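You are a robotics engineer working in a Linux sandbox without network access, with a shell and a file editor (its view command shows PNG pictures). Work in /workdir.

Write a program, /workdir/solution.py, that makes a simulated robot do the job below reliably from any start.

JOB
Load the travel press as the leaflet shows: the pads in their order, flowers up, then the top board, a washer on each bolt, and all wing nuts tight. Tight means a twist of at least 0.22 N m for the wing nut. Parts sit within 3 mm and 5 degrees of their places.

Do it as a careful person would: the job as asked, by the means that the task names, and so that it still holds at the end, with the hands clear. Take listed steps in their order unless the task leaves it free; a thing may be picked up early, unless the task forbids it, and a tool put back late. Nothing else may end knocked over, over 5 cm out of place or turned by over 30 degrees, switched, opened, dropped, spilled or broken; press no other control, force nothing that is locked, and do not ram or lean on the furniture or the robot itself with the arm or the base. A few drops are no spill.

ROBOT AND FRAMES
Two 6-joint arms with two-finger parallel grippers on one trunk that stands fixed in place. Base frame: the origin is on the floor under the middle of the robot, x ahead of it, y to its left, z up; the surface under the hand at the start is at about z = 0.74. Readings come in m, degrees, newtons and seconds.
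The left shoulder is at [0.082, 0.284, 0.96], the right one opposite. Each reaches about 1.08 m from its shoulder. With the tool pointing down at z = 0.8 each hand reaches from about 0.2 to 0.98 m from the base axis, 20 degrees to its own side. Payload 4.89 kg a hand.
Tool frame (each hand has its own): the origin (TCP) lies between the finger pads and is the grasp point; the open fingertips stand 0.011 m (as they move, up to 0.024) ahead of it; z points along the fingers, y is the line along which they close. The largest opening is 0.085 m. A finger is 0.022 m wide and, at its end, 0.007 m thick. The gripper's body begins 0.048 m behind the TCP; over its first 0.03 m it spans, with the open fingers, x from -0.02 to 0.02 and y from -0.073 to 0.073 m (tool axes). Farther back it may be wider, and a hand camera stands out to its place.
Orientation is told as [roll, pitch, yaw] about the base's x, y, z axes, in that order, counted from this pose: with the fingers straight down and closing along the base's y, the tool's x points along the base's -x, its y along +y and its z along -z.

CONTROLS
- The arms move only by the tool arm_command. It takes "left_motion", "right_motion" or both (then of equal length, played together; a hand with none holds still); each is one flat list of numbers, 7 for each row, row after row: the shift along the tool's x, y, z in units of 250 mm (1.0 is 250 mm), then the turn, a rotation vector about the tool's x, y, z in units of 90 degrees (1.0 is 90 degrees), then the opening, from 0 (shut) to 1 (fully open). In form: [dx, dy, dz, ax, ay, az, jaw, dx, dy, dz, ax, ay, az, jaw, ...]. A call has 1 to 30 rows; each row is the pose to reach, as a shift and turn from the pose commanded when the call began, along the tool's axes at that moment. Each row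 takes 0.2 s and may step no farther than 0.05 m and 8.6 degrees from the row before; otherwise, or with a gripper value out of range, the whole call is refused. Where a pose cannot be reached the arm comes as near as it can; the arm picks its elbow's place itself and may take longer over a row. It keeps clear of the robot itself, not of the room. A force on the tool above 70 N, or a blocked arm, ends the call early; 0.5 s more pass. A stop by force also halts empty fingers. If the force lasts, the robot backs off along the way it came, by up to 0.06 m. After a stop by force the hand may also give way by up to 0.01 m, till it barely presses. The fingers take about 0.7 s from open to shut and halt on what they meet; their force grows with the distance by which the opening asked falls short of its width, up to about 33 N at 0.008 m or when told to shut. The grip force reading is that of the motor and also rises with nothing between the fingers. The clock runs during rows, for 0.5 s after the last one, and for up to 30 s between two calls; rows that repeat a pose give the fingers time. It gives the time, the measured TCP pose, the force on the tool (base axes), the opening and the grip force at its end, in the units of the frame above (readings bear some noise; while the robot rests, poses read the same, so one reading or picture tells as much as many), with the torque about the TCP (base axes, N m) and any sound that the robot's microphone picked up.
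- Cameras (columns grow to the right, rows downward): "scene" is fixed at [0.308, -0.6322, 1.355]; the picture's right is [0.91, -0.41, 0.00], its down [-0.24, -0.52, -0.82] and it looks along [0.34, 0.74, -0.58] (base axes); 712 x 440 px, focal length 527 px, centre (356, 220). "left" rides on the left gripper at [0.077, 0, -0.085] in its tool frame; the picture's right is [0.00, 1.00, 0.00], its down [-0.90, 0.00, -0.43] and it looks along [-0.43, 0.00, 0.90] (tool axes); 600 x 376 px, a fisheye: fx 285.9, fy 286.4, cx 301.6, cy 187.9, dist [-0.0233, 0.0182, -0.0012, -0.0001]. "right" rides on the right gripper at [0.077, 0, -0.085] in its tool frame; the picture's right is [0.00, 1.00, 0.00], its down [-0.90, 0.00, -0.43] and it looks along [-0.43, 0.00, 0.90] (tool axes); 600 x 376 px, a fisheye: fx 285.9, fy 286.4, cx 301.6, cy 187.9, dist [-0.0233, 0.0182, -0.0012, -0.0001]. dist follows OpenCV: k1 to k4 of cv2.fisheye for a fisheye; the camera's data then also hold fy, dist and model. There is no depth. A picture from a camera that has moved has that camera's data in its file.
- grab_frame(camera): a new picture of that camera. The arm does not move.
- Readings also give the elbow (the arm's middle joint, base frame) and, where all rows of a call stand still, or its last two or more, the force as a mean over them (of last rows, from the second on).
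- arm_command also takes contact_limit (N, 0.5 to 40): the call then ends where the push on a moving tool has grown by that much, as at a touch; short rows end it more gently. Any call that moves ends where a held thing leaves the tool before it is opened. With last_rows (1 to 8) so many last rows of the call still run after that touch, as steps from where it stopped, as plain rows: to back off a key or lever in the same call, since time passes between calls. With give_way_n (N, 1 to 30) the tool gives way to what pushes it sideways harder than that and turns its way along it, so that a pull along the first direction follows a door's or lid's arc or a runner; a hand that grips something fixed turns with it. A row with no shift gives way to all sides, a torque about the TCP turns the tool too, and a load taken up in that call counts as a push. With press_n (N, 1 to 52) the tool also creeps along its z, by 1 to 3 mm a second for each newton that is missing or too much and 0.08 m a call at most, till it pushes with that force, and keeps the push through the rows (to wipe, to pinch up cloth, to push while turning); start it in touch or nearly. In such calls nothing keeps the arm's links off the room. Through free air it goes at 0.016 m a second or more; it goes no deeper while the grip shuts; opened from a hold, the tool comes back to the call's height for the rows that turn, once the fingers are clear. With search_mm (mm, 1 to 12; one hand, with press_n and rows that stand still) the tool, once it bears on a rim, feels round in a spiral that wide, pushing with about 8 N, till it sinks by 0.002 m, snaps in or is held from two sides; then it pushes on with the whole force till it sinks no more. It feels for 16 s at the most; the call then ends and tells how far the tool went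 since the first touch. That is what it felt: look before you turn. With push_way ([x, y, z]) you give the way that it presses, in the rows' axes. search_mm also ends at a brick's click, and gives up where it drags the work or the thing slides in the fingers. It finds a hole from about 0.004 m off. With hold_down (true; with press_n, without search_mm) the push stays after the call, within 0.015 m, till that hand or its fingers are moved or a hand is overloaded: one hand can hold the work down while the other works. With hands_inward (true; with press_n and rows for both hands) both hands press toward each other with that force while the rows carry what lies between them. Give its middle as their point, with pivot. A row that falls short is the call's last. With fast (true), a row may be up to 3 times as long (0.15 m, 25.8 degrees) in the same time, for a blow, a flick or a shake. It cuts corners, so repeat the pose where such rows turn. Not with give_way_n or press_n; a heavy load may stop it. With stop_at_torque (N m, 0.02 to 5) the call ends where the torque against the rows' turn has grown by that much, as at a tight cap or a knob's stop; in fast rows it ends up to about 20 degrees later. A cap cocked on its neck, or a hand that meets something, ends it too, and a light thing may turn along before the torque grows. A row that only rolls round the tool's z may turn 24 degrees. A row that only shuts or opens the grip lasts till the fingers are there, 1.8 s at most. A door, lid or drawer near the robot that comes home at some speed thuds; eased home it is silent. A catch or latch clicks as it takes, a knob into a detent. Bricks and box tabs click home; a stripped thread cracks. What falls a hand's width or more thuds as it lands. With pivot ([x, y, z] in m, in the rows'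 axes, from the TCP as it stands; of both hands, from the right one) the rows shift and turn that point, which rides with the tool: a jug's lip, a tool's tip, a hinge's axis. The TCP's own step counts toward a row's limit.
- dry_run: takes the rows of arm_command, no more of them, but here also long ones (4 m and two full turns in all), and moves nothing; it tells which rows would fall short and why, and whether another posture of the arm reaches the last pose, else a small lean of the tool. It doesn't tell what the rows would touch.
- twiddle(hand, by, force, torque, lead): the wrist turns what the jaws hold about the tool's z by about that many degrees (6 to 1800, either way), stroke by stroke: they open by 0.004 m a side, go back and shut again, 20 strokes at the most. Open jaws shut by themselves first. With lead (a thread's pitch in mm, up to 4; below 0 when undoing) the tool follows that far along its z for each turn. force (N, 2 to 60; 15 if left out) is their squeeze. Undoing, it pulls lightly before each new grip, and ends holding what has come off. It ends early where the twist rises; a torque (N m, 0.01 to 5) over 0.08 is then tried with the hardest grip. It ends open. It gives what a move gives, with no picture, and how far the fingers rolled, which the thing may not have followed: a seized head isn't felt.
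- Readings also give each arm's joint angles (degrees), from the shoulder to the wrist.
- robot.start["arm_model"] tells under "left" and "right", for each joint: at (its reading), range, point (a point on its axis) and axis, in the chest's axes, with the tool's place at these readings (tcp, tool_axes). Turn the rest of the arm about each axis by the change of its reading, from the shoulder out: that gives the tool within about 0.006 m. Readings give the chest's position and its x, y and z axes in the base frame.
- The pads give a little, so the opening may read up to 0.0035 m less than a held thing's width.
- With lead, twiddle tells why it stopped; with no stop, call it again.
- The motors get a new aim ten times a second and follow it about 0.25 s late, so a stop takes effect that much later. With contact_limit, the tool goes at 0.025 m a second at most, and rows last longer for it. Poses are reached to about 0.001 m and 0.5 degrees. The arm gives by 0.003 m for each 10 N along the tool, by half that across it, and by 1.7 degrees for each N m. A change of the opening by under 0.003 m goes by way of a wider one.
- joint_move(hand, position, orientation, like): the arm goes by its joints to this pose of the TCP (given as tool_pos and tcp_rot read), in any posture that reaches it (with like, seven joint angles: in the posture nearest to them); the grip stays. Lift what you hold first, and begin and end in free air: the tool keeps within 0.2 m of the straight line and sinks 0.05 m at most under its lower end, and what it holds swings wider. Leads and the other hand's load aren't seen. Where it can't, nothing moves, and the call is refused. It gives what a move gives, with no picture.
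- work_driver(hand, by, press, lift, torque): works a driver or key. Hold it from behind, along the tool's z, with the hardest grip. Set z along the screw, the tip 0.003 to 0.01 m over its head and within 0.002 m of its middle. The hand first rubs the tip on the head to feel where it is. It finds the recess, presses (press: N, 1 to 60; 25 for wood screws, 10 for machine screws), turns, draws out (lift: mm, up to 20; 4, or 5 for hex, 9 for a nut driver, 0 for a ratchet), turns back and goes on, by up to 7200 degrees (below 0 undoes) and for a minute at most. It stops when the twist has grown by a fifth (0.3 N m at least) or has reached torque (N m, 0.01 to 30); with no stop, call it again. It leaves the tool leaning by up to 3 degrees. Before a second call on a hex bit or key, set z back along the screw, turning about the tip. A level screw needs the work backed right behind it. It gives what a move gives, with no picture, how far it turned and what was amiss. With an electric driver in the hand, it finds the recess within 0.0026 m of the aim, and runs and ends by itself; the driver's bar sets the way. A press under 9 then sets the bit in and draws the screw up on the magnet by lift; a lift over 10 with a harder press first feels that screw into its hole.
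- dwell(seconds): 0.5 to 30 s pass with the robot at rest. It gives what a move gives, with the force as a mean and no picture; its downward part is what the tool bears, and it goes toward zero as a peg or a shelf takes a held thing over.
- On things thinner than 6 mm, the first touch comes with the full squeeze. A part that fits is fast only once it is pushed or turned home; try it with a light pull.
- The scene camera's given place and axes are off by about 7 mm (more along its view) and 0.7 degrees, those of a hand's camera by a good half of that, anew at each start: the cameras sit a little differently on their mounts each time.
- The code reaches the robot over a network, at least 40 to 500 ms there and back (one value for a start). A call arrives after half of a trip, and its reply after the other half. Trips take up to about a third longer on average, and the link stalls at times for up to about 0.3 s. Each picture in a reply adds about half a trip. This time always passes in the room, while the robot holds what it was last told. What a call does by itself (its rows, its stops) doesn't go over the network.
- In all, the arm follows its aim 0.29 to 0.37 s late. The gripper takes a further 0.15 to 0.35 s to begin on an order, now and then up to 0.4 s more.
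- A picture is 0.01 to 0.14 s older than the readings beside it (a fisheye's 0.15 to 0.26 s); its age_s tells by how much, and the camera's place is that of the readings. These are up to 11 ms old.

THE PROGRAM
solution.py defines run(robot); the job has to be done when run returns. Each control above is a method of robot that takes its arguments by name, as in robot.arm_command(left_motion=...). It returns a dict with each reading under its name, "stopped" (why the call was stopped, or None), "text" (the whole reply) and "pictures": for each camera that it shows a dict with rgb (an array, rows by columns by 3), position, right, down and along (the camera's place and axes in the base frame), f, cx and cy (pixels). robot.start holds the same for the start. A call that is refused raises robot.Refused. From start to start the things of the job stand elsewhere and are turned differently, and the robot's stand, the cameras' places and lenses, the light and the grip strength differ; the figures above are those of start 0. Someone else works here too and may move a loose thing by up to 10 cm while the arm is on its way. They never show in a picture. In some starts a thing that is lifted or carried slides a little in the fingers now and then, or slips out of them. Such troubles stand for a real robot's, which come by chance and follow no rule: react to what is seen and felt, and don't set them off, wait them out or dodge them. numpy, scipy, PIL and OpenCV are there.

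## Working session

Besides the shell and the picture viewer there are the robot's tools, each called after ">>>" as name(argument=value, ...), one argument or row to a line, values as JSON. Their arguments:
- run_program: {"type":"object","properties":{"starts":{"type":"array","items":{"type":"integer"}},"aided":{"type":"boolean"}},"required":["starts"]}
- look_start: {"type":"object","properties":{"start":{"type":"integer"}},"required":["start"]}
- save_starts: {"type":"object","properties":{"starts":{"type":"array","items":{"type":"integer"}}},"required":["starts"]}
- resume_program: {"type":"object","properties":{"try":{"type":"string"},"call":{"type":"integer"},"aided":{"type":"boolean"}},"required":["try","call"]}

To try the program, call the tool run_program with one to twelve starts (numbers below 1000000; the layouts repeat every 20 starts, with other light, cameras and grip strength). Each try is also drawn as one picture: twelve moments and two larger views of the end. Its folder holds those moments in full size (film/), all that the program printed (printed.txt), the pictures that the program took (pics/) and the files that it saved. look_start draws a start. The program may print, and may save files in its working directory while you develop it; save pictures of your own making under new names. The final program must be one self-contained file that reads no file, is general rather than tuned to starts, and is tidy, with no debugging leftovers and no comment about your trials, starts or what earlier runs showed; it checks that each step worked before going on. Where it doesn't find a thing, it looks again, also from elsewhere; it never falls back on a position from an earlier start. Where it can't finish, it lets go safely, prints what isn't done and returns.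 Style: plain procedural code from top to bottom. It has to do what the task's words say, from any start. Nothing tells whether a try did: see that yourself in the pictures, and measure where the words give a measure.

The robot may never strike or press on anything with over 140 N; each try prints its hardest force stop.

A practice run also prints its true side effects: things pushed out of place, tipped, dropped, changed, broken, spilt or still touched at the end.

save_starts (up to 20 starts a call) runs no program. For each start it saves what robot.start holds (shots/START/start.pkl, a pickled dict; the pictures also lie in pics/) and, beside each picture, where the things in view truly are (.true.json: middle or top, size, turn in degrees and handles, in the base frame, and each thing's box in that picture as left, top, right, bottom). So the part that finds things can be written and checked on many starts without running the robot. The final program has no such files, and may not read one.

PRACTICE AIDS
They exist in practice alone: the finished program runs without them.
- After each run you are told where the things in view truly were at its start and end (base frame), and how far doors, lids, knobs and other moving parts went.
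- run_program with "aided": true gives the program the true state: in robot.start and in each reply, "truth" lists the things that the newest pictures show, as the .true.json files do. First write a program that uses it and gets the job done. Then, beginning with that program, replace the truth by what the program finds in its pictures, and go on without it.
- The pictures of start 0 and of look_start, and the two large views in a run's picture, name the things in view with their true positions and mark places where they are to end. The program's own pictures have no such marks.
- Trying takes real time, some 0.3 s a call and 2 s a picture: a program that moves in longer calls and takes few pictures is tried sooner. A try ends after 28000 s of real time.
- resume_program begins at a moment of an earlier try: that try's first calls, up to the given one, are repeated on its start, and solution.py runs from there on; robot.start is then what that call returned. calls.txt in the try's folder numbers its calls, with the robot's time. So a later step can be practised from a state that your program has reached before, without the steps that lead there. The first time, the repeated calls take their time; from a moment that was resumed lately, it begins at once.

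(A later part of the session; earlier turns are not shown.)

```bash
cd /workdir && cat src/c_cam.py src/d_find.py
```

```text
# ---------------------------------------------------------------- pictures

def make_view(picture, hand=None):
    """A picture with its camera's data and a mask of what the own fingers leave free."""
    view = dict(picture, hand=hand, image=np.asarray(picture["rgb"], np.float32))
    view["given"] = (np.array(picture["position"], float),
                     np.array([picture["right"], picture["down"], picture["along"]], float).T)
    view["pose"] = view["given"]
    view["free"] = np.ones(view["image"].shape[:2], np.float32)
    if hand:
        view["given"] = chain(measured(hand), (LENS, ry(-25.5) @ rz(90)))
        correct(view, arms[hand]["lens"])
        rows, columns = np.indices(view["free"].shape)
        view["free"][np.hypot(columns - view["cx"], rows - view["cy"]) > 1.02 * view["f"]] = 0
        for each in SIDE:
            for piece in gripper_pieces(opening(each))[:6 if each == hand else None]:
                points = outer(measured(each), piece)
                if inner(view["pose"], points)[:, 2].min() > 0:
                    cv2.fillConvexPoly(view["free"], cv2.convexHull(project(view, points).astype(np.int32)), 0)
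    return view


def correct(view, lens):
    view["pose"] = outer(view["given"], lens[:3]), view["given"][1] @ turned(lens[3:6])


def project(view, points):
    local = inner(view["pose"], points)
    focal = np.array([view["f"], view.get("fy", view["f"])])
    if view.get("model") == "fisheye":
        off = length(local[..., :2]) + 1e-12
        angle = np.arctan2(off, local[..., 2])
        scale = angle * np.polyval([*view["dist"][::-1], 1], angle ** 2) / off
    else:
        scale = 1 / np.maximum(local[..., 2], 1e-3)
    return local[..., :2] * scale[..., None] * focal + [view["cx"], view["cy"]]


def sample(image, pixels):
    pixels = np.asarray(pixels, np.float32)
    values = cv2.remap(image, pixels.reshape(len(pixels), -1, 2), None, cv2.INTER_LINEAR)
    return values.reshape(pixels.shape[:-1] + image.shape[2:])


def plan(view, pose, half, step, image=None):
    """The picture laid flat on a plane: values, what is seen, and each cell's point."""
    xs, ys = (np.arange(-round(h / step), round(h / step) + 1) * step for h in half)
    points = outer(pose, np.stack([*np.meshgrid(xs, ys), np.zeros((len(ys), len(xs)))], axis=-1))
    pixels = project(view, points)
    return sample(view["image"] if image is None else image, pixels), sample(view["free"], pixels) > 0.99, points


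def brightness(image):
    return image @ np.float32([0.6, 0.25, 0.15])


def greenness(image):
    return (image[..., 1] - image[..., 0]) / (image[..., 1] + image[..., 0] + 10)


def is_mat(image):
    return (greenness(image) > 0.06) & (image[..., 1] > 1.03 * image[..., 2]) & (image[..., 1] > 20)


def find_edges(view, image, outline, reach):
    """The strongest step across an outline within reach pixels; in a grey image, a step down outward."""
    points, ways = outline
    pixels = project(view, points)
    along = unit(project(view, points + 0.0005 * ways) - pixels)
    normals = np.stack([-along[:, 1], along[:, 0]], axis=1)
    shifts = np.arange(-reach - 1.5, reach + 1.6, 0.5)
    lines = pixels[:, None] + shifts[:, None] * normals[:, None]
    profile = sum(sample(image, lines + k * along[:, None]) for k in (-0.8, 0, 0.8)) / 3
    steps = profile[:, :-4] - profile[:, 4:]
    steps = length(steps) if steps.ndim == 3 else steps
    shifts = shifts[2:-2]
    best = 1 + np.argmax((steps * (1 - 0.3 * (shifts / reach) ** 2))[:, 1:-1], axis=1)
    before, peak, after = (steps[np.arange(len(best)), best + k] for k in (-1, 0, 1))
    shift = shifts[best] + np.clip(0.25 * (after - before) / np.maximum(2 * peak - before - after, 1e-6), -0.5, 0.5)
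    seen = sample(view["free"], lines).min(axis=1) > 0.99
    clear = seen & (peak > 8) & (peak >= before) & (peak >= after)
    return pixels + shift[:, None] * normals, normals, clear, seen


def fit(views, images, model, guess, doubt, reaches=(6, 3, 2)):
    """Adjust numbers till the outline model(numbers, view) lies on edges in the images.

    Gives the numbers and the share of the visible outline that lies on an edge.
    """
    guess, doubt = np.array(guess, float), np.array(doubt, float)
    change = np.zeros(len(guess))
    for reach in reaches:
        found = [find_edges(view, image, model(guess + change * doubt, view), reach)
                 for view, image in zip(views, images)]
        pixels, normals, clear, seen = joined(found)

        def gaps(change):
            drawn = [project(view, model(guess + change * doubt, view)[0]) for view in views]
            return np.concatenate([((np.concatenate(drawn) - pixels) * normals).sum(axis=1)[clear], 0.3 * change])

        change = least_squares(gaps, change, loss="soft_l1", f_scale=0.3, max_nfev=15).x
        change = least_squares(gaps, change, loss="cauchy", f_scale=0.25 * reach, max_nfev=15).x
    good = (np.abs(gaps(change)[:clear.sum()]) < 1.0).sum()
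    return guess + change * doubt, good / max(seen.sum(), 0.4 * len(seen))


def slopes(view, pose, half, step, image=None):
    """The slopes of a picture laid flat, as complex numbers, and each cell's point."""
    values, seen, points = plan(view, pose, half, step, image)
    slope = (cv2.Sobel(values, -1, 1, 0) + 1j * cv2.Sobel(values, -1, 0, 1)) / 8
    slope[cv2.erode(seen.astype(np.uint8), np.ones((3, 3))) == 0] = 0
    return slope, points


def correlate(field, cells, weights):
    """For each cell of a complex field, how well the cells round it agree with weights."""
    cells = np.round(cells).astype(int)
    size = np.abs(cells).max()
    kernel = np.zeros((2 * size + 1, 2 * size + 1), np.complex64)
    np.add.at(kernel, (cells[:, 1] + size, cells[:, 0] + size), weights / np.abs(weights).sum())
    return sum(cv2.filter2D(np.float32(part(field)), -1, np.float32(part(kernel)), borderType=cv2.BORDER_CONSTANT)
               for part in (np.real, np.imag))


def peaks(scores, count, apart):
    """The best cells of a stack of score maps, as (score, map's number, cell)."""
    best, found = np.max(scores, axis=0).astype(np.float32), []
    for _ in range(count):
        cell = np.unravel_index(np.argmax(best), best.shape)
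        found.append((float(best[cell]), int(np.argmax([score[cell] for score in scores])), cell))
        cv2.circle(best, (int(cell[1]), int(cell[0])), int(apart), -1e9, -1)
    return found


# ---------------------------------------------------------------- finding things in pictures

def find_mat(views, step=0.005):
    """The place of the green mat, its x away from the robot, and the share of it that shows."""
    evidence = 0
    for view in views:
        values, seen, points = plan(view, flat((0.65, 0, 0)), (0.65, 1.0), step)
        grey = np.ptp(values, axis=-1) < 0.12 * values.max(axis=-1)
        evidence = evidence + seen * (is_mat(values) - 0.15 * grey - 0.02)
    evidence, yaws, scores = np.float32(np.clip(evidence, -0.2, 1)), np.arange(-90, 90, 1.5), []
    size = int(length(MAT_HALF) / step) + 1
    for yaw in yaws:
        corners = cv2.boxPoints(((size, size), tuple(2 * half / step for half in MAT_HALF), yaw))
        kernel = cv2.fillConvexPoly(np.zeros((2 * size + 1,) * 2, np.float32), np.int32(np.round(corners)), 1)
        scores.append(cv2.filter2D(evidence, -1, kernel / kernel.sum(), borderType=cv2.BORDER_CONSTANT))
    share, which, cell = peaks(scores, 1, 1)[0]
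    away = bearing(points[cell])
    return np.array([*points[cell][:2], away + wrap(yaws[which] - away, 180)]), share


def find_sheets(view, outline, plane, half, count, step=0.002):
    """Places on a plane where the outline of a pad or a board encloses a bright patch, as (score, place)."""
    slope, points = slopes(view, plane, (half + 0.1,) * 2, step, brightness(view["image"]))
    yaws, scores = np.arange(-45, 45, 2.5) + kit["mat"][2], []
    for yaw in yaws:
        spots, ways = placed((np.zeros(3), rz(yaw)), outline)
        scores.append(correlate(slope / (np.abs(slope) + 5), spots[:, :2] / step, 1j * ways[:, 0] - ways[:, 1]))
        scores[-1][np.abs(points - plane[0]).max(axis=-1) > half] = -1
    return [(score, np.array([*points[cell][:2], yaws[which]])) for score, which, cell in peaks(scores, count, 0.06 / step)]


def sheet_name(view, place, height, pad):
    """Which pad or board lies at a place, told by its print, since glare can bleach its ground."""
    values, seen, points = plan(view, flat(place, height), (0.058, 0.058), 0.002)
    radius = length(points[..., :2] - place[:2])
    rim, middle = seen & (radius > 0.053) & (radius < 0.066), seen & (radius < 0.045)
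    if rim.sum() < 100 or middle.sum() < 600:
        return None
    ground = np.median(values[rim], axis=0) + 1
    values = np.where(seen[..., None], values + 1, ground)
    dots, blots = (1 - (values / cv2.morphologyEx(values, cv2.MORPH_CLOSE, np.ones((size, size))))[middle] for size in (7, 21))
    marks = np.argsort(blots[:, 1])[-len(blots) // 8:]
    red, green, blue = values[middle][marks].mean(axis=0)
    darkness, redness = min(blots[marks, 1].mean(), 1 - green / ground[1]), 3 * (red - green) / (red + green + blue)
    if not pad:
        return "top" if darkness > 0.28 else "base"
    if darkness > 0.25 and redness < -0.06:
        return "green"
    if darkness > 0.35 and redness > 0.17:
        return "yellow" if ground[2] < 0.94 * ground[1] else "blue"
    return "pink" if (dots[:, 2] - dots[:, 0] > 0.3).sum() > 3 else "white"


def sheet_edges(name, place, height, eye):
    """The top edges of a pad or board that stand against the ground as seen from an eye, in its own axes."""
    points, ways = PAD_EDGE if name in PAD_ORDER else BOARD_EDGE
    away = ((inner(flat(place, height), eye) - points) * np.cross(ways, UP)).sum(axis=1) < 0
    return points[away] - UP * (0 if name in PAD_ORDER else 0.001), ways[away]


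def widened(view, outline, blur):
    """An outline as blur and glare widen it."""
    points, ways = outline
    return points + np.cross(ways, UP) * blur * length(points - view["pose"][0])[:, None], ways


def see_sheet(view, name, about, height, half, cover=None):
    """The place of a pad or board whose top is at a height, and how well it shows; or None.

    A cover is the name and the height of a pad that leaves only the board's corners bare.
    """
    for score, place in find_sheets(view, PAD_EDGE if name in PAD_ORDER else BOARD_EDGE, flat((*about[:2], 0), height), half, 6):
        shown, shown_height = cover or (name, height)
        if score > (0.25 if cover else 0.42) and sheet_name(view, place, shown_height, shown in PAD_ORDER) == shown:
            place[2] = about[2] + wrap(place[2] - about[2], 90)
            points, ways = sheet_edges(name, place, height, view["pose"][0])
            bare = np.abs(points[:, :2]).min(axis=1) >= (PAD_SIDE + 0.008 if cover else 0)
            numbers, share = fit([view], [brightness(view["image"])],
                                 lambda n, view: widened(view, placed(flat(n, height), (points[bare], ways[bare])), n[3]),
                                 [*place, 0.001], [0.003, 0.003, 2, 0.001])
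            if share > (0.55 if cover or name in kit["laid"] else 0.76):
                return numbers[:3], score
    return None


def handle_yaw(view, place, height):
    """The top board's yaw such that its dark handle lies along its y."""
    def shade(yaw):
        values, seen, _ = plan(view, flat((*place[:2], yaw), height + HANDLE_HEIGHT), (0.004, 0.026), 0.002)
        return np.median(brightness(values))
    return min((place[2], place[2] + 90), key=shade)


def round_edges(toward, radius, hole, height):
    """The edges of a ring or a pin on the z axis that show in a direction."""
    rim, ways = circle(radius, int(radius * 5000) + 8)
    near, far = (height, 0) if toward[2] > 0 else (0, height)
    edges = [(rim + UP * near, ways)]
    if hole:
        edges.append((rim[::2] * hole / radius + UP * near, ways[::2]))
    if height * length(toward[:2]) > 0.002:
        edges.append((rim[rim @ toward > 0] + UP * far, ways[rim @ toward > 0]))
        line = np.linspace(0.1, 0.9, 7)[:, None] * UP * height
        edges += [(line + side * radius * unit(np.cross(UP, toward)), line * 0 + UP) for side in (1, -1)]
    return joined(edges)


def washer_edges(toward):
    points, ways = round_edges(toward, WASHER_RADIUS, WASHER_HOLE, WASHER_THICK)
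    return points - UP * WASHER_THICK / 2, ways


def nut_edges(toward):
    """The edges of a wing nut that show in a direction; its wings lie along y, its middle at the origin."""
    edges = [round_edges(toward, BOSS_RADIUS, NUT_HOLE, BOSS_HEIGHT)]
    outward = np.cross(WING_EDGE[1], UP)
    for side, face in CORNERS:
        axes = np.array([[0, side, 0], [0, 0, 1], [0, 0, 0]])
        shows = (face * toward[0] > 0) | (outward @ axes @ toward > 0.3)
        edges.append((WING_EDGE[0][shows] @ axes + [face * WING_HALF, 0, 0], WING_EDGE[1][shows] @ axes))
        edges.append((WING[3:6] @ axes[:2] + [face * WING_HALF / 2, 0, 0], np.tile([1.0, 0, 0], (3, 1))))
    points, ways = joined(edges)
    rays = points[:, None] + np.arange(0.001, 0.04, 0.001)[:, None] * toward
    radius = length(rays[..., :2])
    in_boss = (radius < BOSS_RADIUS - 2e-4) & (radius > NUT_HOLE + 2e-4) & (np.abs(rays[..., 2] / BOSS_HEIGHT - 0.5) < 0.48)
    profile = np.stack([np.abs(rays[..., 1]), rays[..., 2], 0 * radius], axis=-1)
    in_wing = (profile @ outward.T - (WING_EDGE[0] * outward).sum(axis=1)).max(axis=-1) < -2e-4
    shows = ~(in_boss | in_wing & (np.abs(rays[..., 0]) < WING_HALF - 2e-4)).any(axis=1) & (np.abs(ways @ toward) < 0.9)
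    return points[shows] - UP * NUT_HEIGHT / 2, ways[shows]


def match_shape(views, shape, rots, about, half, step=0.0007, count=1):
    """Poses, level with a point and round it, at which a metal part's edges show best, as (score, pose)."""
    scores = 0
    for view in views:
        slope, points = slopes(view, (about, np.eye(3)), (half + 0.03,) * 2, step)
        grain = (slope ** 2).sum(axis=-1)
        grain /= np.abs(grain) + 40
        toward, maps = unit(view["pose"][0] - about), []
        for rot in rots:
            spots, ways = (part - part[:, 2:] * toward / toward[2] for part in placed((0, rot), shape(toward @ rot)))
            ways = unit(ways)
            maps.append(correlate(grain, spots[:, :2] / step, (1j * ways[:, 0] - ways[:, 1]) ** 2))
        scores = scores + np.array(maps) / len(views)
    scores[:, np.abs(points - about).max(axis=-1) > half] = -1
    return [(score, (points[cell], rots[which])) for score, which, cell in peaks(scores, count, 0.015 / step)]


def fit_shape(views, shape, pose, doubt, reaches=(3, 2, 1.5)):
    """Lay a metal part's edges on those in the pictures; the doubt is told in the part's own axes."""
    edges = {id(view): shape(unit(inner(pose, view["pose"][0]))) for view in views}

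    def moved(numbers):
        return outer(pose, numbers[:3]), pose[1] @ turned(numbers[3:])

    numbers, share = fit(views, [view["image"] for view in views], lambda n, view: placed(moved(n), edges[id(view)]),
                         np.zeros(6), doubt, reaches)
    return moved(numbers), share


def see_shape(views, shape, about, guesses):
    """How well a loose part shows near a point, and its pose; each guess is some rotations and a height."""
    def refined(pose):
        pose = fit_shape(views, shape, pose, [0.002] * 3 + [6] * 3)[0]
        return match_shape(views, shape, [pose[1]], pose[0], 1e-4)[0]

    found = [match_shape(views, shape, rots, flat([*about[:2], 0], height)[0], 0.018)[0] for rots, height in guesses]
    return max((refined(pose) for _, pose in sorted(found, key=lambda each: -each[0])[:3]), key=lambda each: each[0])


def see_nut(views, about):
    standing = [rz(yaw) for yaw in range(0, 180, 4)]
    leaning = [rz(yaw) @ rx(20) for yaw in range(0, 360, 8)]
    lying = [rz(yaw) @ ry(92) @ rz(roll) for yaw in range(0, 360, 10) for roll in (-17, 17)]
    toppled = [rz(yaw) @ ry(118) for yaw in range(0, 360, 8)]
    ways = [(standing, NUT_HEIGHT / 2), (leaning, 0.012), (lying, 0.0072), (toppled, 0.006)]
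    return see_shape(views, nut_edges, about, [(rots, floor + height) for floor in floors(about) for rots, height in ways])


def metal_spots(view, count=14, step=0.0015):
    """Points on the table or the mat where something small, grey and jagged shows."""
    under = flat([*view["pose"][0][:2], 0], 0.004)
    half = 0.8 * (view["pose"][0][2] - under[0][2])
    slope, points = slopes(view, under, (half, half), step, view["image"].min(axis=-1))
    values, _, _ = plan(view, under, (half, half), step)
    gaudy = (np.ptp(values, axis=-1) > 0.25 * values.max(axis=-1)) & (values[..., 0] > values[..., 1])
    grain = slope ** 2 / (np.abs(slope) ** 2 + 60) * (cv2.dilate(np.uint8(gaudy), np.ones((5, 5))) == 0)
    size, real, imaginary = (cv2.GaussianBlur(np.float32(part(grain)), (0, 0), 0.008 / step)
                             for part in (np.abs, np.real, np.imag))
    jagged = (size - np.hypot(real, imaginary)) * cv2.resize(np.float32(free_ground(view, points[::4, ::4])), size.shape)
    return [(score, points[cell]) for score, _, cell in peaks([jagged], count, 0.028 / step) if score > 0.02]


def see_washer(views, about):
    level = [([np.eye(3)], floor + WASHER_THICK / 2) for floor in floors(about) + [STRIP_HEIGHT]]
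    leaning = [([rz(yaw) @ ry(28) for yaw in range(0, 360, 30)], floor + 0.0065) for floor in floors(about)]
    return see_shape(views, washer_edges, about, level + leaning)


def rings(view, about, half, count=1):
    """Where a washer's rim shows, level with a point and round it, as (score, middle)."""
    found = match_shape([view], lambda toward: circle(WASHER_RADIUS + 0.0002, 60), [np.eye(3)], about, half, 0.0008, count)
    return [(score, pose[0]) for score, pose in found]


def bolt_edges(toward):
    """The edges of a bolt's tapered end that show in a direction, with its top at the origin."""
    edges = [circle(0.003, 16)]
    if length(toward[:2]) > 0.2:
        line = np.linspace(-0.002, -0.009, 10)[:, None] * UP
        edges += [(line + side * (0.0033 - 0.04 * line[:, 2:]) * unit(np.cross(UP, toward)), line * 0 + UP) for side in (1, -1)]
    return joined(edges)
```

```bash
cd /workdir && cat src/e_room.py src/f_survey.py src/z_dev.py; cat x_pinch.py; cat mkdrop.py
```

```text
# ---------------------------------------------------------------- room to move and to look

def bolt_top(corner):
    return outer(flat(kit["press"], BOLT_HEIGHT), [BOLT_SPAN * corner[0], BOLT_SPAN * corner[1], 0])


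def blocks():
    """What stands on the mat, as (name, place, half sizes, lowest, highest)."""
    yaw, press = kit["mat"][2], kit["press"]
    rail = outer(flat(kit["mat"]), [MAT_HALF[0] - RAIL_HALF, 0, 0])
    found = [("rail", (*rail[:2], yaw), (RAIL_HALF, MAT_HALF[1]), -1, STAND_HEIGHT),
             ("press", press, (BOARD_HALF,) * 2, -1, kit["stack"])]
    found += [("bolt", (*bolt_top(corner)[:2], press[2]), (BOLT_RADIUS,) * 2, -1, BOLT_HEIGHT) for corner in CORNERS]
    found += [(name + " stand", place, (STAND_HALF,) * 2, -1, STAND_HEIGHT) for name, place in kit["stands"].items()]
    found += [("strip", (*spot[:2], yaw), (0.017, 0.006), -1, STRIP_HEIGHT) for spot in kit["strips"]]
    found += [("washer", (*spot[:2], yaw), (WASHER_RADIUS,) * 2, -1, 0.01) for spot in kit["washers"]]
    found += [("nut", (*spot[:2], yaw), (0.015, 0.015), -1, ground(spot) + NUT_HEIGHT) for spot in kit["nuts"]]
    for name, (place, height) in kit["sheets"].items():
        found.append((name, place, (BOARD_HALF if name == "top" else PAD_HALF,) * 2, -1, height))
        if name == "top":
            found.append(("handle", place, HANDLE_HALF, height, height + HANDLE_HEIGHT))
    return found


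def off_mat(points):
    """How far outside the mat points lie."""
    return (np.abs(inner(flat(kit["mat"]), points)[..., :2]) - MAT_HALF).max(axis=-1)


def ground(points):
    return np.where(off_mat(points) < 0.002, 0, -MAT_THICK)


def floors(point, reach=0.02):
    """The heights of the surfaces on which a small part near a point may lie."""
    point = flat([*point[:2], 0])[0]
    tops = [high for name, place, half, _, high in blocks() if name.endswith(("press", "stand"))
            and (np.abs(inner(flat(place), point)[:2]) - half).max() < reach]
    return tops + [0.0] * bool(off_mat(point) < reach) + [-MAT_THICK] * bool(off_mat(point) > -reach)


def gaps_to_things(points, but=()):
    """How far points are from the things on the mat and from the leaflet that leans back behind it."""
    local = inner(flat(kit["mat"]), points)
    gaps = MAT_HALF[0] + 0.065 + 0.45 * local[..., 2] - local[..., 0]
    for name, place, half, low, high in blocks():
        if name not in but:
            middle = flat(place, (low + high) / 2)
            gaps = np.minimum(gaps, (np.abs(inner(middle, points)) - [*half, (high - low) / 2]).max(axis=-1))
    return gaps


def free_ground(view, points):
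    """Where points lie near the mat with no known thing on them or in the way of the camera."""
    rays = unit(view["pose"][0] - points)
    hidden = [gaps_to_things(points + rays * way, ("strip",)) < 0.003 for way in np.arange(0, 0.08, 0.008)]
    return ~np.any(hidden, axis=0) & (off_mat(points) < 0.14)


def clearance(hand, pose, jaw, but=()):
    """The least gap between an arm and the things; below zero if it is out of reach or in the mat or the table."""
    if not reachable(hand, pose):
        return -1.0
    fingers, balls = outer(pose, np.concatenate(gripper_pieces(jaw))), arm_points(hand, pose)[4:12]
    points = np.concatenate([fingers, balls])
    radius = 0.06 * (np.arange(len(points)) >= len(fingers))
    if (points[:, 2] - radius < kit["level"] + ground(points)).any():
        return -1.0
    return (gaps_to_things(points, but) - radius).min()


def hands_for(point):
    """Both hands, the nearer one first."""
    return sorted(SIDE, key=lambda hand: -SIDE[hand] * inner(flat(kit["mat"]), [*point[:2], 0])[1])


def camera_poses(hand, spot, height, facing, lean, avoid):
    """Tool poses that bring a hand's camera to a height over a spot, the handiest first."""
    others = list(avoid) + [arms[OTHER[hand]]["pose"]] * busy(OTHER[hand])
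    for more, turn in sorted(itertools.product((0, 20, 35), range(-160, 181, 20)), key=lambda c: 4 * c[0] + abs(c[1])):
        rot = rz(facing + turn) @ ry(max(lean, more)) @ DOWN
        pose = flat([*spot[:2], 0], height)[0] - rot @ LENS, rot
        if clearance(hand, pose, OPEN) > 0.015 and all(hands_apart(hand, pose, other) > 0.15 for other in others):
            yield pose


def picture(hand):
    call("dwell", seconds=0.5)
    return make_view(call("grab_frame", camera=hand)["pictures"][hand], hand)


def look(hands, spot, height, facing=None, lean=0, avoid=()):
    """A picture from a height over a spot, by the first of the hands that gets there; or None."""
    for hand in hands:
        now = bearing(-arms[hand]["pose"][1][:, 0])
        for pose in itertools.islice(camera_poses(hand, spot, height, now if facing is None else facing, lean, avoid), 6):
            jaw = None if arms[hand]["load"] else OPEN
            if allowed(hand, way_to(hand, pose, jaw)):
                travel(hand, pose, jaw)
                return picture(hand)
    return None


def look_near(hands, spot, height, **options):
    """Like look, but from farther aside and higher up if need be."""
    view = look(hands, spot, height, **options)
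    for back, turn in itertools.product((0.04, 0.08, 0.13, 0.2), (0, 70, -70)):
        facing = bearing(spot[:2] - shoulder(hands[0])[:2]) - SIDE[hands[0]] * turn
        view = view or look(hands, spot[:2] - rz(facing)[:2, 0] * back, height + 0.4 * back, **dict(options, facing=facing))
    if not view:
        raise Mishap("no camera gets near enough")
    return view


def look_down(place):
    """A picture of a pad or a board from right above."""
    hands = hands_for(place)
    return look_near(hands, place, 0.25, facing=-SIDE[hands[0]] * 20, lean=15)


def look_round(spot):
    """Three close pictures of a small part."""
    views = [look_near(hands_for(spot), spot, 0.17 + max(floors(spot)), facing=kit["mat"][2], lean=10)]
    hand, eye = views[0]["hand"], views[0]["pose"][0]
    facing = bearing(-arms[hand]["pose"][1][:, 0])
    return views + [look_near([hand], eye + rz(facing) @ [-0.06, side, 0], 0.16 + max(floors(spot)), facing=facing, lean=10)
                    for side in (0.06, -0.06)]


# ---------------------------------------------------------------- taking stock

def locate_mat():
    views = [make_view(call("grab_frame", camera="scene")["pictures"]["scene"])]
    views += [make_view(shot, name) for name, shot in rig["robot"].start["pictures"].items() if name in SIDE]
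    for hand, y in (("right", -0.1), ("left", 0.3), ("right", -0.45), (None, None)):
        kit["mat"], share = find_mat(views)
        if share > 0.3:
            kit["press"] = kit["mat"].copy()
            return
        if hand:
            travel(hand, (np.array([0.5, y, kit["level"] + 0.34]), DOWN), OPEN)
            views.append(picture(hand))
    raise Mishap("the mat is not in sight")


def overview(x, y, height=0.34, turn=0, hands=None):
    spot = outer(flat(kit["mat"]), [x, y, 0])
    return look_near(hands or hands_for(spot), spot, height, facing=kit["mat"][2] + turn, lean=15)


def best_sighting(views, name, heights):
    """The place and the height at which a pad or board shows best in any of the pictures; or None."""
    found = [(seen[1], seen[0], height) for view in views for height in heights
             for seen in [see_sheet(view, name, [*view["pose"][0][:2], kit["mat"][2]], height, 0.25)] if seen]
    return max(found, key=lambda each: each[0])[1:] if found else None


def calibrate(hand, views, sheets):
    """Find how the camera sits on the hand, such that the sheets lie in one place in all its pictures."""
    edges = {(id(view), name): sheet_edges(name, *sheets[name], view["pose"][0]) for view in views for name in sheets
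             if length(sheets[name][0][:2] - view["pose"][0][:2]) < 1.1 * (view["pose"][0][2] - kit["level"])}

    def model(numbers, view):
        correct(view, numbers)
        return joined([widened(view, placed(flat(place, sheets[name][1]), edges[id(view), name]), numbers[6])
                       for name, place in zip(sheets, numbers[7:].reshape(-1, 3)) if (id(view), name) in edges])

    guess = np.concatenate([arms[hand]["lens"], [0.001]] + [place for place, _ in sheets.values()])
    doubt = [0.005] * 3 + [0.5] * 3 + [0.003] + [0.01, 0.01, 3] * len(sheets)
    numbers, share = fit(views, [brightness(view["image"]) for view in views], model, guess, doubt, (14, 9, 5, 3, 2))
    if share < 0.6:
        raise Mishap(f"the pictures of the {hand} camera do not agree")
    arms[hand]["lens"] = numbers[:6]
    for view in views:
        correct(view, numbers)
    sheets.update({name: (place, sheets[name][1]) for name, place in zip(sheets, numbers[7:].reshape(-1, 3))})


def note_metal(views):
    """Note where loose washers and nuts seem to lie, the clearest first."""
    def clearest(found, least, taken):
        spots = []
        for score, spot in sorted(found, key=lambda each: -each[0]):
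            if score > least and off_mat(spot) < 0.14 and all(length((spot - other)[:2]) > 0.022 for other in spots + taken):
                spots.append(spot)
        return spots

    def rims(view, height):
        under = flat([*view["pose"][0][:2], 0], height)[0]
        return rings(view, under, 0.7 * (view["pose"][0][2] - under[2]), 10)

    kit.update(washers=[], nuts=[])
    low = [(score, spot) for view in views for height in (STRIP_HEIGHT + 0.001, -0.002) for score, spot in rims(view, height)
           if free_ground(view, spot)]
    high = [(score, spot) for view in views if "top" in kit["laid"] for score, spot in rims(view, PRESS_HEIGHT)
            if kit["stack"] in floors(spot, 0)]
    washers = clearest(low + high, 0.63, [bolt_top(corner) for corner in kit["washered"]])
    kit.update(washers=washers, nuts=clearest([each for view in views for each in metal_spots(view)], 0.33, washers))


def survey():
    """Find the parts and calibrate both hand cameras on them."""
    kit.update(sheets={}, stands={}, strips=[], washers=[], nuts=[], stack=BASE_THICK, laid=[], washered=[], tried=[])
    locate_mat()
    views = []
    for hand in sorted(SIDE, key=lambda hand: -abs(measured(hand)[0][1] - kit["mat"][1])):
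        side = SIDE[hand]
        for x, y, height in ((-0.08, 0.36, 0.34), (0.05, 0.3, 0.32), (-0.08, 0.16, 0.33), (0.06, 0.1, 0.32), (-0.02, 0.06, 0.2)):
            views.append(overview(x, side * y, height, 0, [hand]))
        for turn in (-75, 75):
            views.append(overview(-0.02, side * 0.08, 0.24, side * turn - kit["mat"][2], [hand]))
    heights = dict({name: [STAND_HEIGHT + PAD_THICK, PAD_THICK] for name in PAD_ORDER}, base=[BASE_THICK], top=[TOP_THICK])
    wide = [view for view in views if view["pose"][0][2] > kit["level"] + 0.3]
    sheets = {name: best_sighting(wide, name, heights[name][:1]) or best_sighting(views, name, heights[name])
              for name in heights}
    if not all(sheets.values()):
        raise Mishap("not in sight: " + ", ".join(name for name in sheets if not sheets[name]))
    for hand in SIDE:
        calibrate(hand, [view for view in views if view["hand"] == hand], sheets)
    rim = tuple(part[oblong(*MAT_HALF, 0.01)[0][:, 0] < 0.14] for part in oblong(*MAT_HALF, 0.01))
    kit["mat"], _ = fit(wide, [400 * greenness(view["image"]) for view in wide], lambda n, view: placed(flat(n), rim),
                        find_mat(wide)[0], [0.01, 0.01, 1], (10, 5, 3))
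    kit["press"], kit["sheets"] = sheets.pop("base")[0], sheets
    kit["stands"] = {name: place for name, (place, height) in sheets.items() if height > STAND_HEIGHT}
    note_metal(wide)
    kit["strips"] = list(kit["washers"])


def see_bolts(view, place):
    """The place of the bolts that stand out of the top board, told by their washers where they have one."""
    edges = []
    for corner in CORNERS:
        end = np.array([*np.multiply(corner, BOLT_SPAN), BOLT_HEIGHT])
        if corner in kit["washered"]:
            edges.append(placed((end + UP * (PRESS_HEIGHT + 0.001 - BOLT_HEIGHT), np.eye(3)), circle(WASHER_RADIUS, 60)))
        else:
            edges.append(placed((end, np.eye(3)), bolt_edges(unit(inner(flat(place), view["pose"][0]) - end))))
    numbers, share = fit([view], [view["image"]], lambda n, view: placed(flat(n, n[3]), joined(edges)),
                         [*place, 0], [0.001, 0.001, 0.6, 0.001], (3, 2, 1.5))
    return numbers[:3] if share > 0.4 else place


def see_press(view):
    """Note the place of the press, if it shows with the layer on top that it should have by now."""
    name = (["base"] + kit["laid"])[-1]
    if name in PAD_ORDER:
        seen = see_sheet(view, "base", kit["press"], BASE_THICK, 0.12, (name, kit["stack"]))
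    else:
        seen = see_sheet(view, name, kit["press"], kit["stack"], 0.12)
    if seen:
        kit["press"] = see_bolts(view, seen[0]) if name == "top" else seen[0]
    return bool(seen)


def locate_press(hands, avoid=(), height=0.25, facing=None):
    """Look at the press from right above, and give that picture."""
    facing = -SIDE[hands[0]] * 60 if facing is None else facing
    for more in (0, 0.08, 0, 0.03):
        before = kit["press"]
        view = look_near(hands, before, height + more, facing=facing, lean=14, avoid=avoid)
        if see_press(view) and length(kit["press"][:2] - before[:2]) < 0.02:
            return view
    raise Mishap("the press does not look as it should")


def locate_sheet(name):
    """Look at a loose pad or the top board from right above, after a search if it has left its place."""
    heights = [TOP_THICK] if name == "top" else [STAND_HEIGHT + PAD_THICK, PAD_THICK]
    for y in (0.2, -0.2, 0.0, 0.4, -0.4, None):
        before = kit["sheets"][name][0]
        view = look_down(before)
        found = best_sighting([view], name, heights)
        if found and length(found[0][:2] - before[:2]) < 0.03:
            if name == "top":
                found[0][2] = handle_yaw(view, *found)
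            kit["sheets"][name] = found
            return found
        if not found and y is not None:
            found = best_sighting([overview(-0.05, y, 0.36)], name, heights)
        kit["sheets"][name] = found or kit["sheets"][name]
    raise Mishap("it is not in sight")




# ---- dev
import pickle, sys, time, traceback, copy
np.set_printoptions(precision=4, suppress=True, linewidth=220)
LOG = open('log.txt', 'w'); DEV = dict(n=0, calls=0, seen=set())
def log(*a):
    LOG.write(' '.join(str(x) for x in a) + '\n'); LOG.flush()
def where():
    f = sys._getframe(2); out = []
    while f and f.f_code.co_name not in ('run', 'attempt'):
        if f.f_code.co_name not in ('play', 'move', 'shift', 'w', 'call'): out.append(f.f_code.co_name)
        f = f.f_back
    return '/'.join(out[::-1])
_call = call
def call(control, **a):
    r = _call(control, **a); DEV['calls'] += 1
    ch = []
    for t in r.get('truth') or []:
        if 'yaw' not in t: continue
        key = (t['name'], tuple(t['centre']), t['yaw'], t['tilt'])
        if key not in DEV['seen']:
            DEV['seen'].add(key); ch.append(f"{t['name'][:5] if 'press' not in t['name'] else t['name'][13:17]}{[round(x*1000) for x in t['centre']]}{t['yaw']:.0f},{t['tilt']}".replace(' ', ''))
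    w = where(); ch = '| ' + ' '.join(ch) if ch else ''
    if control == 'grab_frame':
        DEV['n'] += 1; c = a['camera']
        name = f"s{DEV['n']:03d}_{c}_{[x for x in w.split('/') if x not in ('picture','look','look_near','overview','<listcomp>','<genexpr>')][-1]}.pkl"
        pickle.dump(dict(pic=r['pictures'][c], cam=c, r={k: v for k, v in rig.items() if k not in ('pictures', 'robot', 'truth')}, truth=r.get('truth'), kit=kit, arms=arms), open(name, 'wb'))
        log(DEV['calls'], 'PIC', name, ch)
    elif control == 'dry_run':
        if 'short' in r['text']: log(DEV['calls'], 'DRY', w, r['text'][:230].replace('\n', ' '))
    elif control != 'dwell' or ch or 'picture' not in w:
        h = DEV['h'] = 'left' if 'left_motion' in a else 'right' if 'right_motion' in a else DEV.get('h', 'right')
        ex = [l[:110] for l in r['text'].split('\n') if not l.startswith(('time_s', 'left_', 'right_', 'chest', 'left joints allow', 'right joints allow'))]
        ex = ['TOUCH' if 'force on the tool changed by as much' in l else l for l in ex]
        log(DEV['calls'], r['time_s'], w, h[0], *[str(x).replace(' ', '') for x in ([round(x * 1000, 1) for x in r[h + '_tool_pos']], r[h + '_tcp_rot'], r[h + '_force'])], 'T', r[h + '_ft_torque'][2], 'o', round(r[h + '_opening'] * 1000, 1), r[h + '_gripper_force'], ('>> ' + ' ; '.join(ex)) if ex else '', ch)
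    return r
def brief(x):
    if isinstance(x, dict): return 'view' if 'rgb' in x else {k: brief(v) for k, v in x.items()}
    if isinstance(x, (list, tuple)): return [brief(v) for v in x]
    if isinstance(x, np.ndarray): return Rotation.from_matrix(x).as_euler('xyz', degrees=True).round(1).tolist() if x.shape == (3, 3) else x.round(4).tolist()
    return round(float(x), 4) if isinstance(x, (float, np.floating)) else x
def spy(name, after=None):
    if name not in globals(): return
    f = globals()[name]
    def w(*a, **k):
        t = time.process_time(); r = f(*a, **k)
        log('   =', name, brief(r), brief(after(*a)) if after else '', f'{time.process_time()-t:.1f}s'); return r
    w.__name__ = name; globals()[name] = w
for _n in 'choose_hold see_nut see_washer locate_sheet feel_bolt'.split(): spy(_n)
spy('calibrate', lambda h, v, s: arms[h]['lens']); spy('measure_hold', lambda v, h: [h['offset'], h['depth'], h['swing']])
spy('see_press', lambda v: kit['press']); spy('note_metal', lambda v: [kit['washers'], kit['nuts']])
_attempt = attempt
def attempt(step, *a, **k):
    DEV['step'] = DEV.get('step', 0) + 1
    if RESUME:
        st = DEV['st'] = DEV.get('st') or min(map(pickle.loads, RESUME), key=lambda st: abs(st.get('time', rig['time_s']) - rig['time_s']) + sum(gap_between(st['arms'][h]['pose'], measured(h)) for h in SIDE))
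        if DEV['step'] < st['step']: return None
        if DEV['step'] == st['step']: kit.update(st['kit']); arms.update(st['arms']); DEV['calls'] = st.get('calls', 0)
    if DEV['step'] > LAST: return None
    now = call('dwell', seconds=0.5)['time_s']
    log('STEP', DEV['step'], step.__name__, a[:1], 'call', DEV['calls'])
    pickle.dump(dict(step=DEV['step'], kit=kit, arms=arms, time=now, calls=DEV['calls']), open(f"step{DEV['step']:02d}.st", 'wb'))
    return _attempt(step, *a, **k)
_print = print
def print(*a): _print(*a); log('PRINT', *a)
TR = {}
_c2 = call
def call(control, **a):
    r = _c2(control, **a)
    for t in r.get('truth') or []:
        if 'yaw' in t: TR[t['name'].split()[0]] = t
    return r
def depth_now(hand):
    t = TR['yellow']; p, rot = measured(hand); return round(1000 * float(tip(0) + PAD_HALF - length((np.array(t['centre']) - p) @ rot * [0, 1, 1])), 1), t['tilt']
def rows_for(place, hold, slack, n=7, end=0):
    return [pinch(tipped(place + [0, 0, hold['side']], STAND_HEIGHT, hold['tilt'] * s, STAND_HALF), hold, end + (hold['slope'] - end) * (1 - s), slack) for s in np.linspace(0, 1, n)]
def with_jaw(row, hold, jaw):
    return row[0] + hold['roll'] * row[1][:, 1] * (jaw - row[2]) / 2, row[1], jaw
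def run(robot):
    rig.update(robot.start, robot=robot); kit['level'] = 0.749
    for t in robot.start['truth']:
        if 'yaw' in t: TR[t['name'].split()[0]] = t
    for hand in SIDE: arms[hand] = {"pose": measured(hand), "jaw": OPEN, "doubt": np.zeros(3), "lens": np.zeros(6), "load": None, "way back": [], "bracing": False}
    hand = 'left'; where_is = lambda: np.array([*TR['yellow']['centre'][:2], TR['yellow']['yaw'] + 90]); home = where_is()
    for v, slope, tilt in VARIANTS:
        hold = dict(hand=hand, side=-90, roll=-1, turn=0, slope=slope, tilt=tilt, offset=0.0, depth=0.016, swing=0); place = where_is(); out = []
        way = picking_way(place, 0.028, hold)
        if arms[hand]['pose'][0][2] > 0.85: travel(hand, raised(way[0], 0.025), way[0][2])
        move(hand, *way[0], step=0.01); move(hand, *way[1], step=0.006)
        go = lambda rows: (play(hand, rows_along(hand, rows)), out.append(depth_now(hand)))
        R = rows_for(place, hold, 0.004); shut = [(None, None, 0.0)]
        W = rows_for(place, hold, 0.0, end=2)
        if v == 'W': go(W)
        if v == 'L': go([W[0]] + [(*r[:2], n[2]) for r, n in zip(W[1:], W[2:] + [(0, 0, 0.0)])])
        if v == 'E': go(W[:4] + [(*r[:2], 0.0) for r in W[4:]])
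        if v == 'R': go(W); go([(None, None, 0.0085)] + shut)
        print(v, slope, tilt, 'from', ((place - home) * [1000, 1000, 1]).round(), out, 'F', rig[hand + '_gripper_force'])
        hold['depth'] = out[-1][0] / 1000
        if opening(hand) < 0.002: return
        DEV['c'] = DEV.get('c', 0.004) + 0.5 * (home[1] - place[1])
        goal = home + [0, DEV.get('c', 0.006), 0]; hold.update(slope=45, tilt=21)
        move(hand, *raised(rows_for(goal, hold, 0)[-1], 0.001), 0.0, step=0.004)
        play(hand, rows_along(hand, rows_for(goal, hold, 0.002)[::-1] + picking_way(goal, 0.028, dict(hold, depth=0.016))[:1], 0.006))
VARIANTS = [(v, 45, 27) for v in 'LER'] + [(v, 58, 27) for v in 'LEW'] + [(v, 45, 39) for v in 'ELW']
import pickle,sys
# mkdrop.py start:mode ...   mode = pads | metal | letters
modes={}
for a in sys.argv[1:]:
    s,m=a.split(':'); d=pickle.load(open(f'shots/{s}/start.pkl','rb'))
    modes[tuple(round(x,3) for x in list(d['left_tool_pos'])+list(d['right_tool_pos']))]=(m,int(s))
open('x_drop.py','w').write(f'MODES={modes!r}\n'+'''
_shift = shift; _run = run
def run(robot):
    global LAST
    here = np.array(list(robot.start['left_tool_pos']) + list(robot.start['right_tool_pos']))
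    DEV['mode'], seed = next((m for k, m in MODES.items() if length(here - k) < 0.003), ('', 0))
    DEV['rng'] = np.random.default_rng(seed + SEED); DEV['dropped'] = set()
    LAST = dict(pads=7, metal=15).get(DEV['mode'], LAST); log('MODE', DEV['mode'])
    _run(robot)
def shift(hand, by, **o):
    caller, step, rng = sys._getframe(1).f_code.co_name, DEV.get('step'), DEV['rng']
    r = _shift(hand, by, **o)
    if caller in ('take_pad', 'pick_up') and step not in DEV['dropped'] and DEV['mode'] == ('pads' if step <= 7 else 'metal'):
        DEV['dropped'].add(step); p, rot = arms[hand]['pose']; load = arms[hand]['load']
        if step < 7:
            ahead = unit(rot[:, 2] * [1, 1, 0]); d, a = rng.uniform(0.015, 0.05), rng.uniform(-10, 10); log('DROP', d, a)
            move(hand, p + ahead * d - UP * 0.018, rz(a) @ rot, step=0.01); arms[hand]['load'] = None
            move(hand, jaw=0.012); move(hand, arms[hand]['pose'][0] - rot[:, 2] * 0.035, step=0.018)
        else:
            d, a = rng.uniform(-0.009, 0.009, 2), rng.uniform(-35, 35) * (step > 11); log('DROP', d, a)
            move(hand, p + [*d, 0] + (rot - rot @ ry(a)) @ [0, 0, 0.02], rot @ ry(a)); arms[hand]['load'] = None
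            move(hand, jaw=load + 0.008)
        arms[hand]['load'] = load; move(hand, jaw=0.0)
    return r
SEED = 0
''')
print(modes)
```

```bash
cd /workdir && sed -n '/^def picking_way/,/^def laying_way/p;/^def take_pad/,/^def lay_pad/p' src_020/g_pads.py; cat runs/023*/printed.txt; cat runs/022*/printed.txt; ls runs | tail -20
```

```text
def picking_way(place, height, hold):
    """Rows that reach under a pad's edge and tip it up on its stand. They end ajar, so that the shut has its full squeeze."""
    place = place + [0, 0, hold["side"]]
    under = pinch(flat(place, height - PAD_THICK - 0.002), hold, hold["slope"], 0.006)
    outside = under[0] - rz(place[2])[:, 0] * (hold["depth"] * np.cos(np.radians(hold["slope"])) + 0.005)
    way = [(outside, *under[1:]), under]
    for share in np.linspace(0, 1, 7):
        pad = tipped(place, height - PAD_THICK, hold["tilt"] * share, STAND_HALF)
        way.append(pinch(pad, hold, 2 + (hold["slope"] - 2) * (1 - share)))
    return way + [way[-1], pinch(pad, hold, 0, 0.005)]


def laying_way(hold):
def take_pad(name):
    """Pinch a pad's edge and lift it off its stand. Gives the hold."""
    place, height = locate_sheet(name)
    hold = choose_hold(name)
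    kit["tried"].append((name, hold["hand"], hold["side"], hold["turn"]))
    hand, way = hold["hand"], picking_way(place, height, hold)
    make_room(hand, way)
    travel(hand, raised(way[0], 0.025), way[0][2])
    if sink(hand, 0.025, 0.005, 4):
        raise Mishap("the fingers met something beside it")
    move(hand, *way[1], step=0.006)
    play(hand, rows_along(hand, way[2:]))
    try:
        grasp(hand, PAD_THICK)
    except Mishap:
        play(hand, rows_along(hand, way[::-1], 0.006))
        raise
    arms[hand]["way back"] = way[::-1]
    shift(hand, UP * 0.03, step=0.012)
    return hold


def lay_pad(name):
L 45 27 from [0. 0. 0.] [(16.1, 26)] F 9.6
E 45 27 from [-1.  1. -1.] [(17.6, 26)] F 18.7
R 45 27 from [-1.  0.  0.] [(16.2, 27), (15.2, 27)] F 38.8
L 58 27 from [0. 0. 0.] [(14.2, 27)] F 6.9
E 58 27 from [-1.  0.  0.] [(9.9, 27)] F 38.8
W 58 27 from [-1.  0.  0.] [(14.9, 27)] F 31.5
E 45 39 from [0. 0. 0.] [(16.4, 39)] F 19.0
L 45 39 from [-1.  1. -1.] [(13.3, 38)] F 12.7
W 45 39 from [-1.  0. -1.] [(15.5, 38)] F 4.5
L 45 27 from [0. 0. 0.] [(17.6, 26)] F 30.6
E 45 27 from [-2.  1.  0.] [(16.4, 27)] F 24.0
R 45 27 from [-1.  1. -1.] [(16.3, 26), (15.5, 26)] F 30.8
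L 58 27 from [-1.  0.  0.] [(17.1, 26)] F 17.8
E 58 27 from [-1.  0. -1.] [(14.8, 26)] F 14.0
W 58 27 from [-2.  0. -2.] [(16.0, 27)] F 11.7
E 45 39 from [-1.  1. -1.] [(16.7, 38)] F 16.4
L 45 39 from [-2.  0. -1.] [(12.3, 38)] F 30.9
W 45 39 from [ 0. -1.  1.] [(12.9, 39)] F 11.6
L 45 27 from [0. 0. 0.] [(15.0, 27)] F 7.2
E 45 27 from [0. 2. 0.] [(16.6, 27)] F 13.8
R 45 27 from [-1.  1.  0.] [(16.6, 27), (15.4, 27)] F 20.3
L 58 27 from [-1. -1.  0.] [(14.9, 27)] F 12.8
E 58 27 from [-1.  2.  0.] [(12.8, 27)] F 20.1
W 58 27 from [-1.  0.  0.] [(16.3, 27)] F 2.8
E 45 39 from [-1. -1.  0.] [(15.4, 39)] F 20.5
L 45 39 from [0. 0. 0.] [(16.2, 39)] F 11.1
W 45 39 from [-1.  1.  0.] [(15.9, 39)] F 7.0
W 45 27 from [0. 0. 0.] [(np.float64(16.4), 27), (np.float64(16.5), 27)] F 19.4
X 45 27 from [ 0. -7. -1.] [(np.float64(16.9), 27), (np.float64(16.9), 27)] F 14.1
K 45 27 from [-2. -6.  0.] [(np.float64(21.4), 9), (np.float64(11.2), 20), (np.float64(9.6), 27)] F 39.1
C 45 27 from [-1. -6.  0.] [(np.float64(17.7), 9), (np.float64(13.0), 13), (np.float64(8.2), 25), (np.float64(8.2), 28)] F 38.6
B 45 27 from [ 0. -6.  0.] [(np.float64(3.6), 29), (np.float64(-5.5), 0)] F 34.4
D 45 27 from [ -1. -25.   0.] [(np.float64(18.7), 0), (np.float64(13.7), 0), (np.float64(9.6), 6), (np.float64(6.7), 12), (np.float64(1.7), 4), (np.float64(0.6), 4), (np.float64(-0.9), 4), (np.float64(-0.8), 4)] F 34.4
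W 58 27 from [ -2. -39.   0.] [(np.float64(-0.5), 4), (np.float64(-0.5), 4)] F 35.1
X 58 27 from [ -2. -53.   0.] [(np.float64(-2.9), 4), (np.float64(-2.8), 4)] F 34.9
K 58 27 from [ -3. -70.   0.] [(np.float64(15.4), 4), (np.float64(0.4), 4), (np.float64(0.2), 4)] F 34.4
C 58 27 from [ -4. -83.   0.] [(np.float64(6.7), 4), (np.float64(6.6), 4), (np.float64(1.1), 4), (np.float64(0.9), 4)] F 35.1
W 45 27 from [0. 0. 0.] [(np.float64(15.7), 26), (np.float64(15.7), 26)] F 6.8
X 45 27 from [-1. -5.  0.] [(np.float64(10.5), 27), (np.float64(10.5), 27)] F 4.7
K 45 27 from [-1. -5. -1.] [(np.float64(20.8), 9), (np.float64(11.8), 21), (np.float64(10.4), 28)] F 20.6
C 45 27 from [ 0. -6.  1.] [(np.float64(18.4), 9), (np.float64(14.0), 13), (np.float64(8.4), 25), (np.float64(8.2), 28)] F 20.1
B 45 27 from [-1. -6.  0.] [(np.float64(4.9), 29), (np.float64(-3.8), 0)] F 19.2
D 45 27 from [ -2. -25.   0.] [(np.float64(18.1), 0), (np.float64(13.1), 0), (np.float64(7.9), 4), (np.float64(4.7), 4), (np.float64(2.2), 4), (np.float64(0.8), 4), (np.float64(-0.8), 4), (np.float64(-0.7), 4)] F 18.3
W 58 27 from [ -3. -39.   0.] [(np.float64(-4.5), 16), (np.float64(-4.8), 4)] F 19.2
X 58 27 from [ -4. -58.   0.] [(np.float64(-4.6), 4), (np.float64(-4.6), 4)] F 19.4
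K 58 27 from [ -6. -77.   1.] [(np.float64(13.5), 4), (np.float64(0.4), 4), (np.float64(0.4), 4)] F 19.3
C 58 27 from [ -7. -90.   1.] [(np.float64(7.1), 4), (np.float64(6.9), 4), (np.float64(0.8), 4), (np.float64(1.0), 4)] F 19.5
018_start38
019_start27
020_start27
021_start0
021_start1
021_start12
021_start13
021_start16
021_start17
021_start19
021_start3
021_start4
021_start5
021_start6
021_start9
022_start1
022_start6
023_start1
023_start3
023_start6
```

```bash
cd /workdir && ls runs/021_start13 | head -30; ls runs/021_start13/film; cat runs/021_start13/printed.txt | head -30; cat lg.sh
```

```text
calls.txt
film
film.png
log.txt
pics
printed.txt
s001_scene_locate_mat.pkl
s002_right_survey.pkl
s003_right_survey.pkl
s004_right_survey.pkl
s005_right_survey.pkl
s006_right_survey.pkl
s007_right_survey.pkl
s008_right_survey.pkl
s009_left_survey.pkl
s010_left_survey.pkl
s011_left_survey.pkl
s012_left_survey.pkl
s013_left_survey.pkl
s014_left_survey.pkl
s015_left_survey.pkl
s016_left_look_down.pkl
s017_left_look_down.pkl
s018_left_look_down.pkl
s019_left_look_down.pkl
s020_left_look_down.pkl
s021_left_locate_press.pkl
s022_left_set_pad_down.pkl
s023_left_set_pad_down.pkl
s024_left_locate_press.pkl
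00_0s.png
01_19s.png
02_55s.png
03_80s.png
04_153s.png
05_194s.png
06_278s.png
07_345s.png
08_484s.png
09_603s.png
10_789s.png
11_858s.png
lay_pad green - the fingers missed the part
lay_pad green - the right arm fell short
lay_pad yellow - stopped in row 8 (left hand): the force on the tool passed its limit at 77 N (the readings are from after the stop); the commanded pose is now the measured one
lay_pad yellow - stopped in row 7 (left hand): the force on the tool passed its limit at 70 N (the readings are from after the stop); the commanded pose is now the measured one
lay_pad yellow - stopped in row 7 (left hand): the force on the tool passed its limit at 70 N (the readings are from after the stop); the commanded pose is now the measured one
lay_pad pink - the fingers missed the part
lay_pad pink - the fingers missed the part
lay_pad pink - the part slipped out of the fingers
Traceback (most recent call last):
  File "solution.py", line 1787, in run
    _run(robot)
    ~~~~^^^^^^^
  File "solution.py", line 1704, in run
    reason = attempt(*step)
  File "solution.py", line 1773, in attempt
    return _attempt(step, *a, **k)
  File "solution.py", line 1678, in attempt
    step(*arguments)
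    ~~~~^^^^^^^^^^^^
  File "solution.py", line 1373, in lay_top
    fit_top()
    ~~~~~~~^^
  File "solution.py", line 1340, in fit_top
    place, height = locate_sheet("top")
                    ~~~~~~~~~~~~^^^^^^^
  File "solution.py", line 1756, in w
# lg.sh run from to  : log without travel lines
awk -v a="^STEP $2 " -v b="^STEP $3 " '$0~a{p=1} $0~b{p=0} p' /workdir/runs/$1/log.txt | awk '($0 !~ /travel|make_room/ || $0 ~ />>/) && ($0 !~ /PIC/ || $0 ~ /\|/)' | cut -c1-${4:-200}
```

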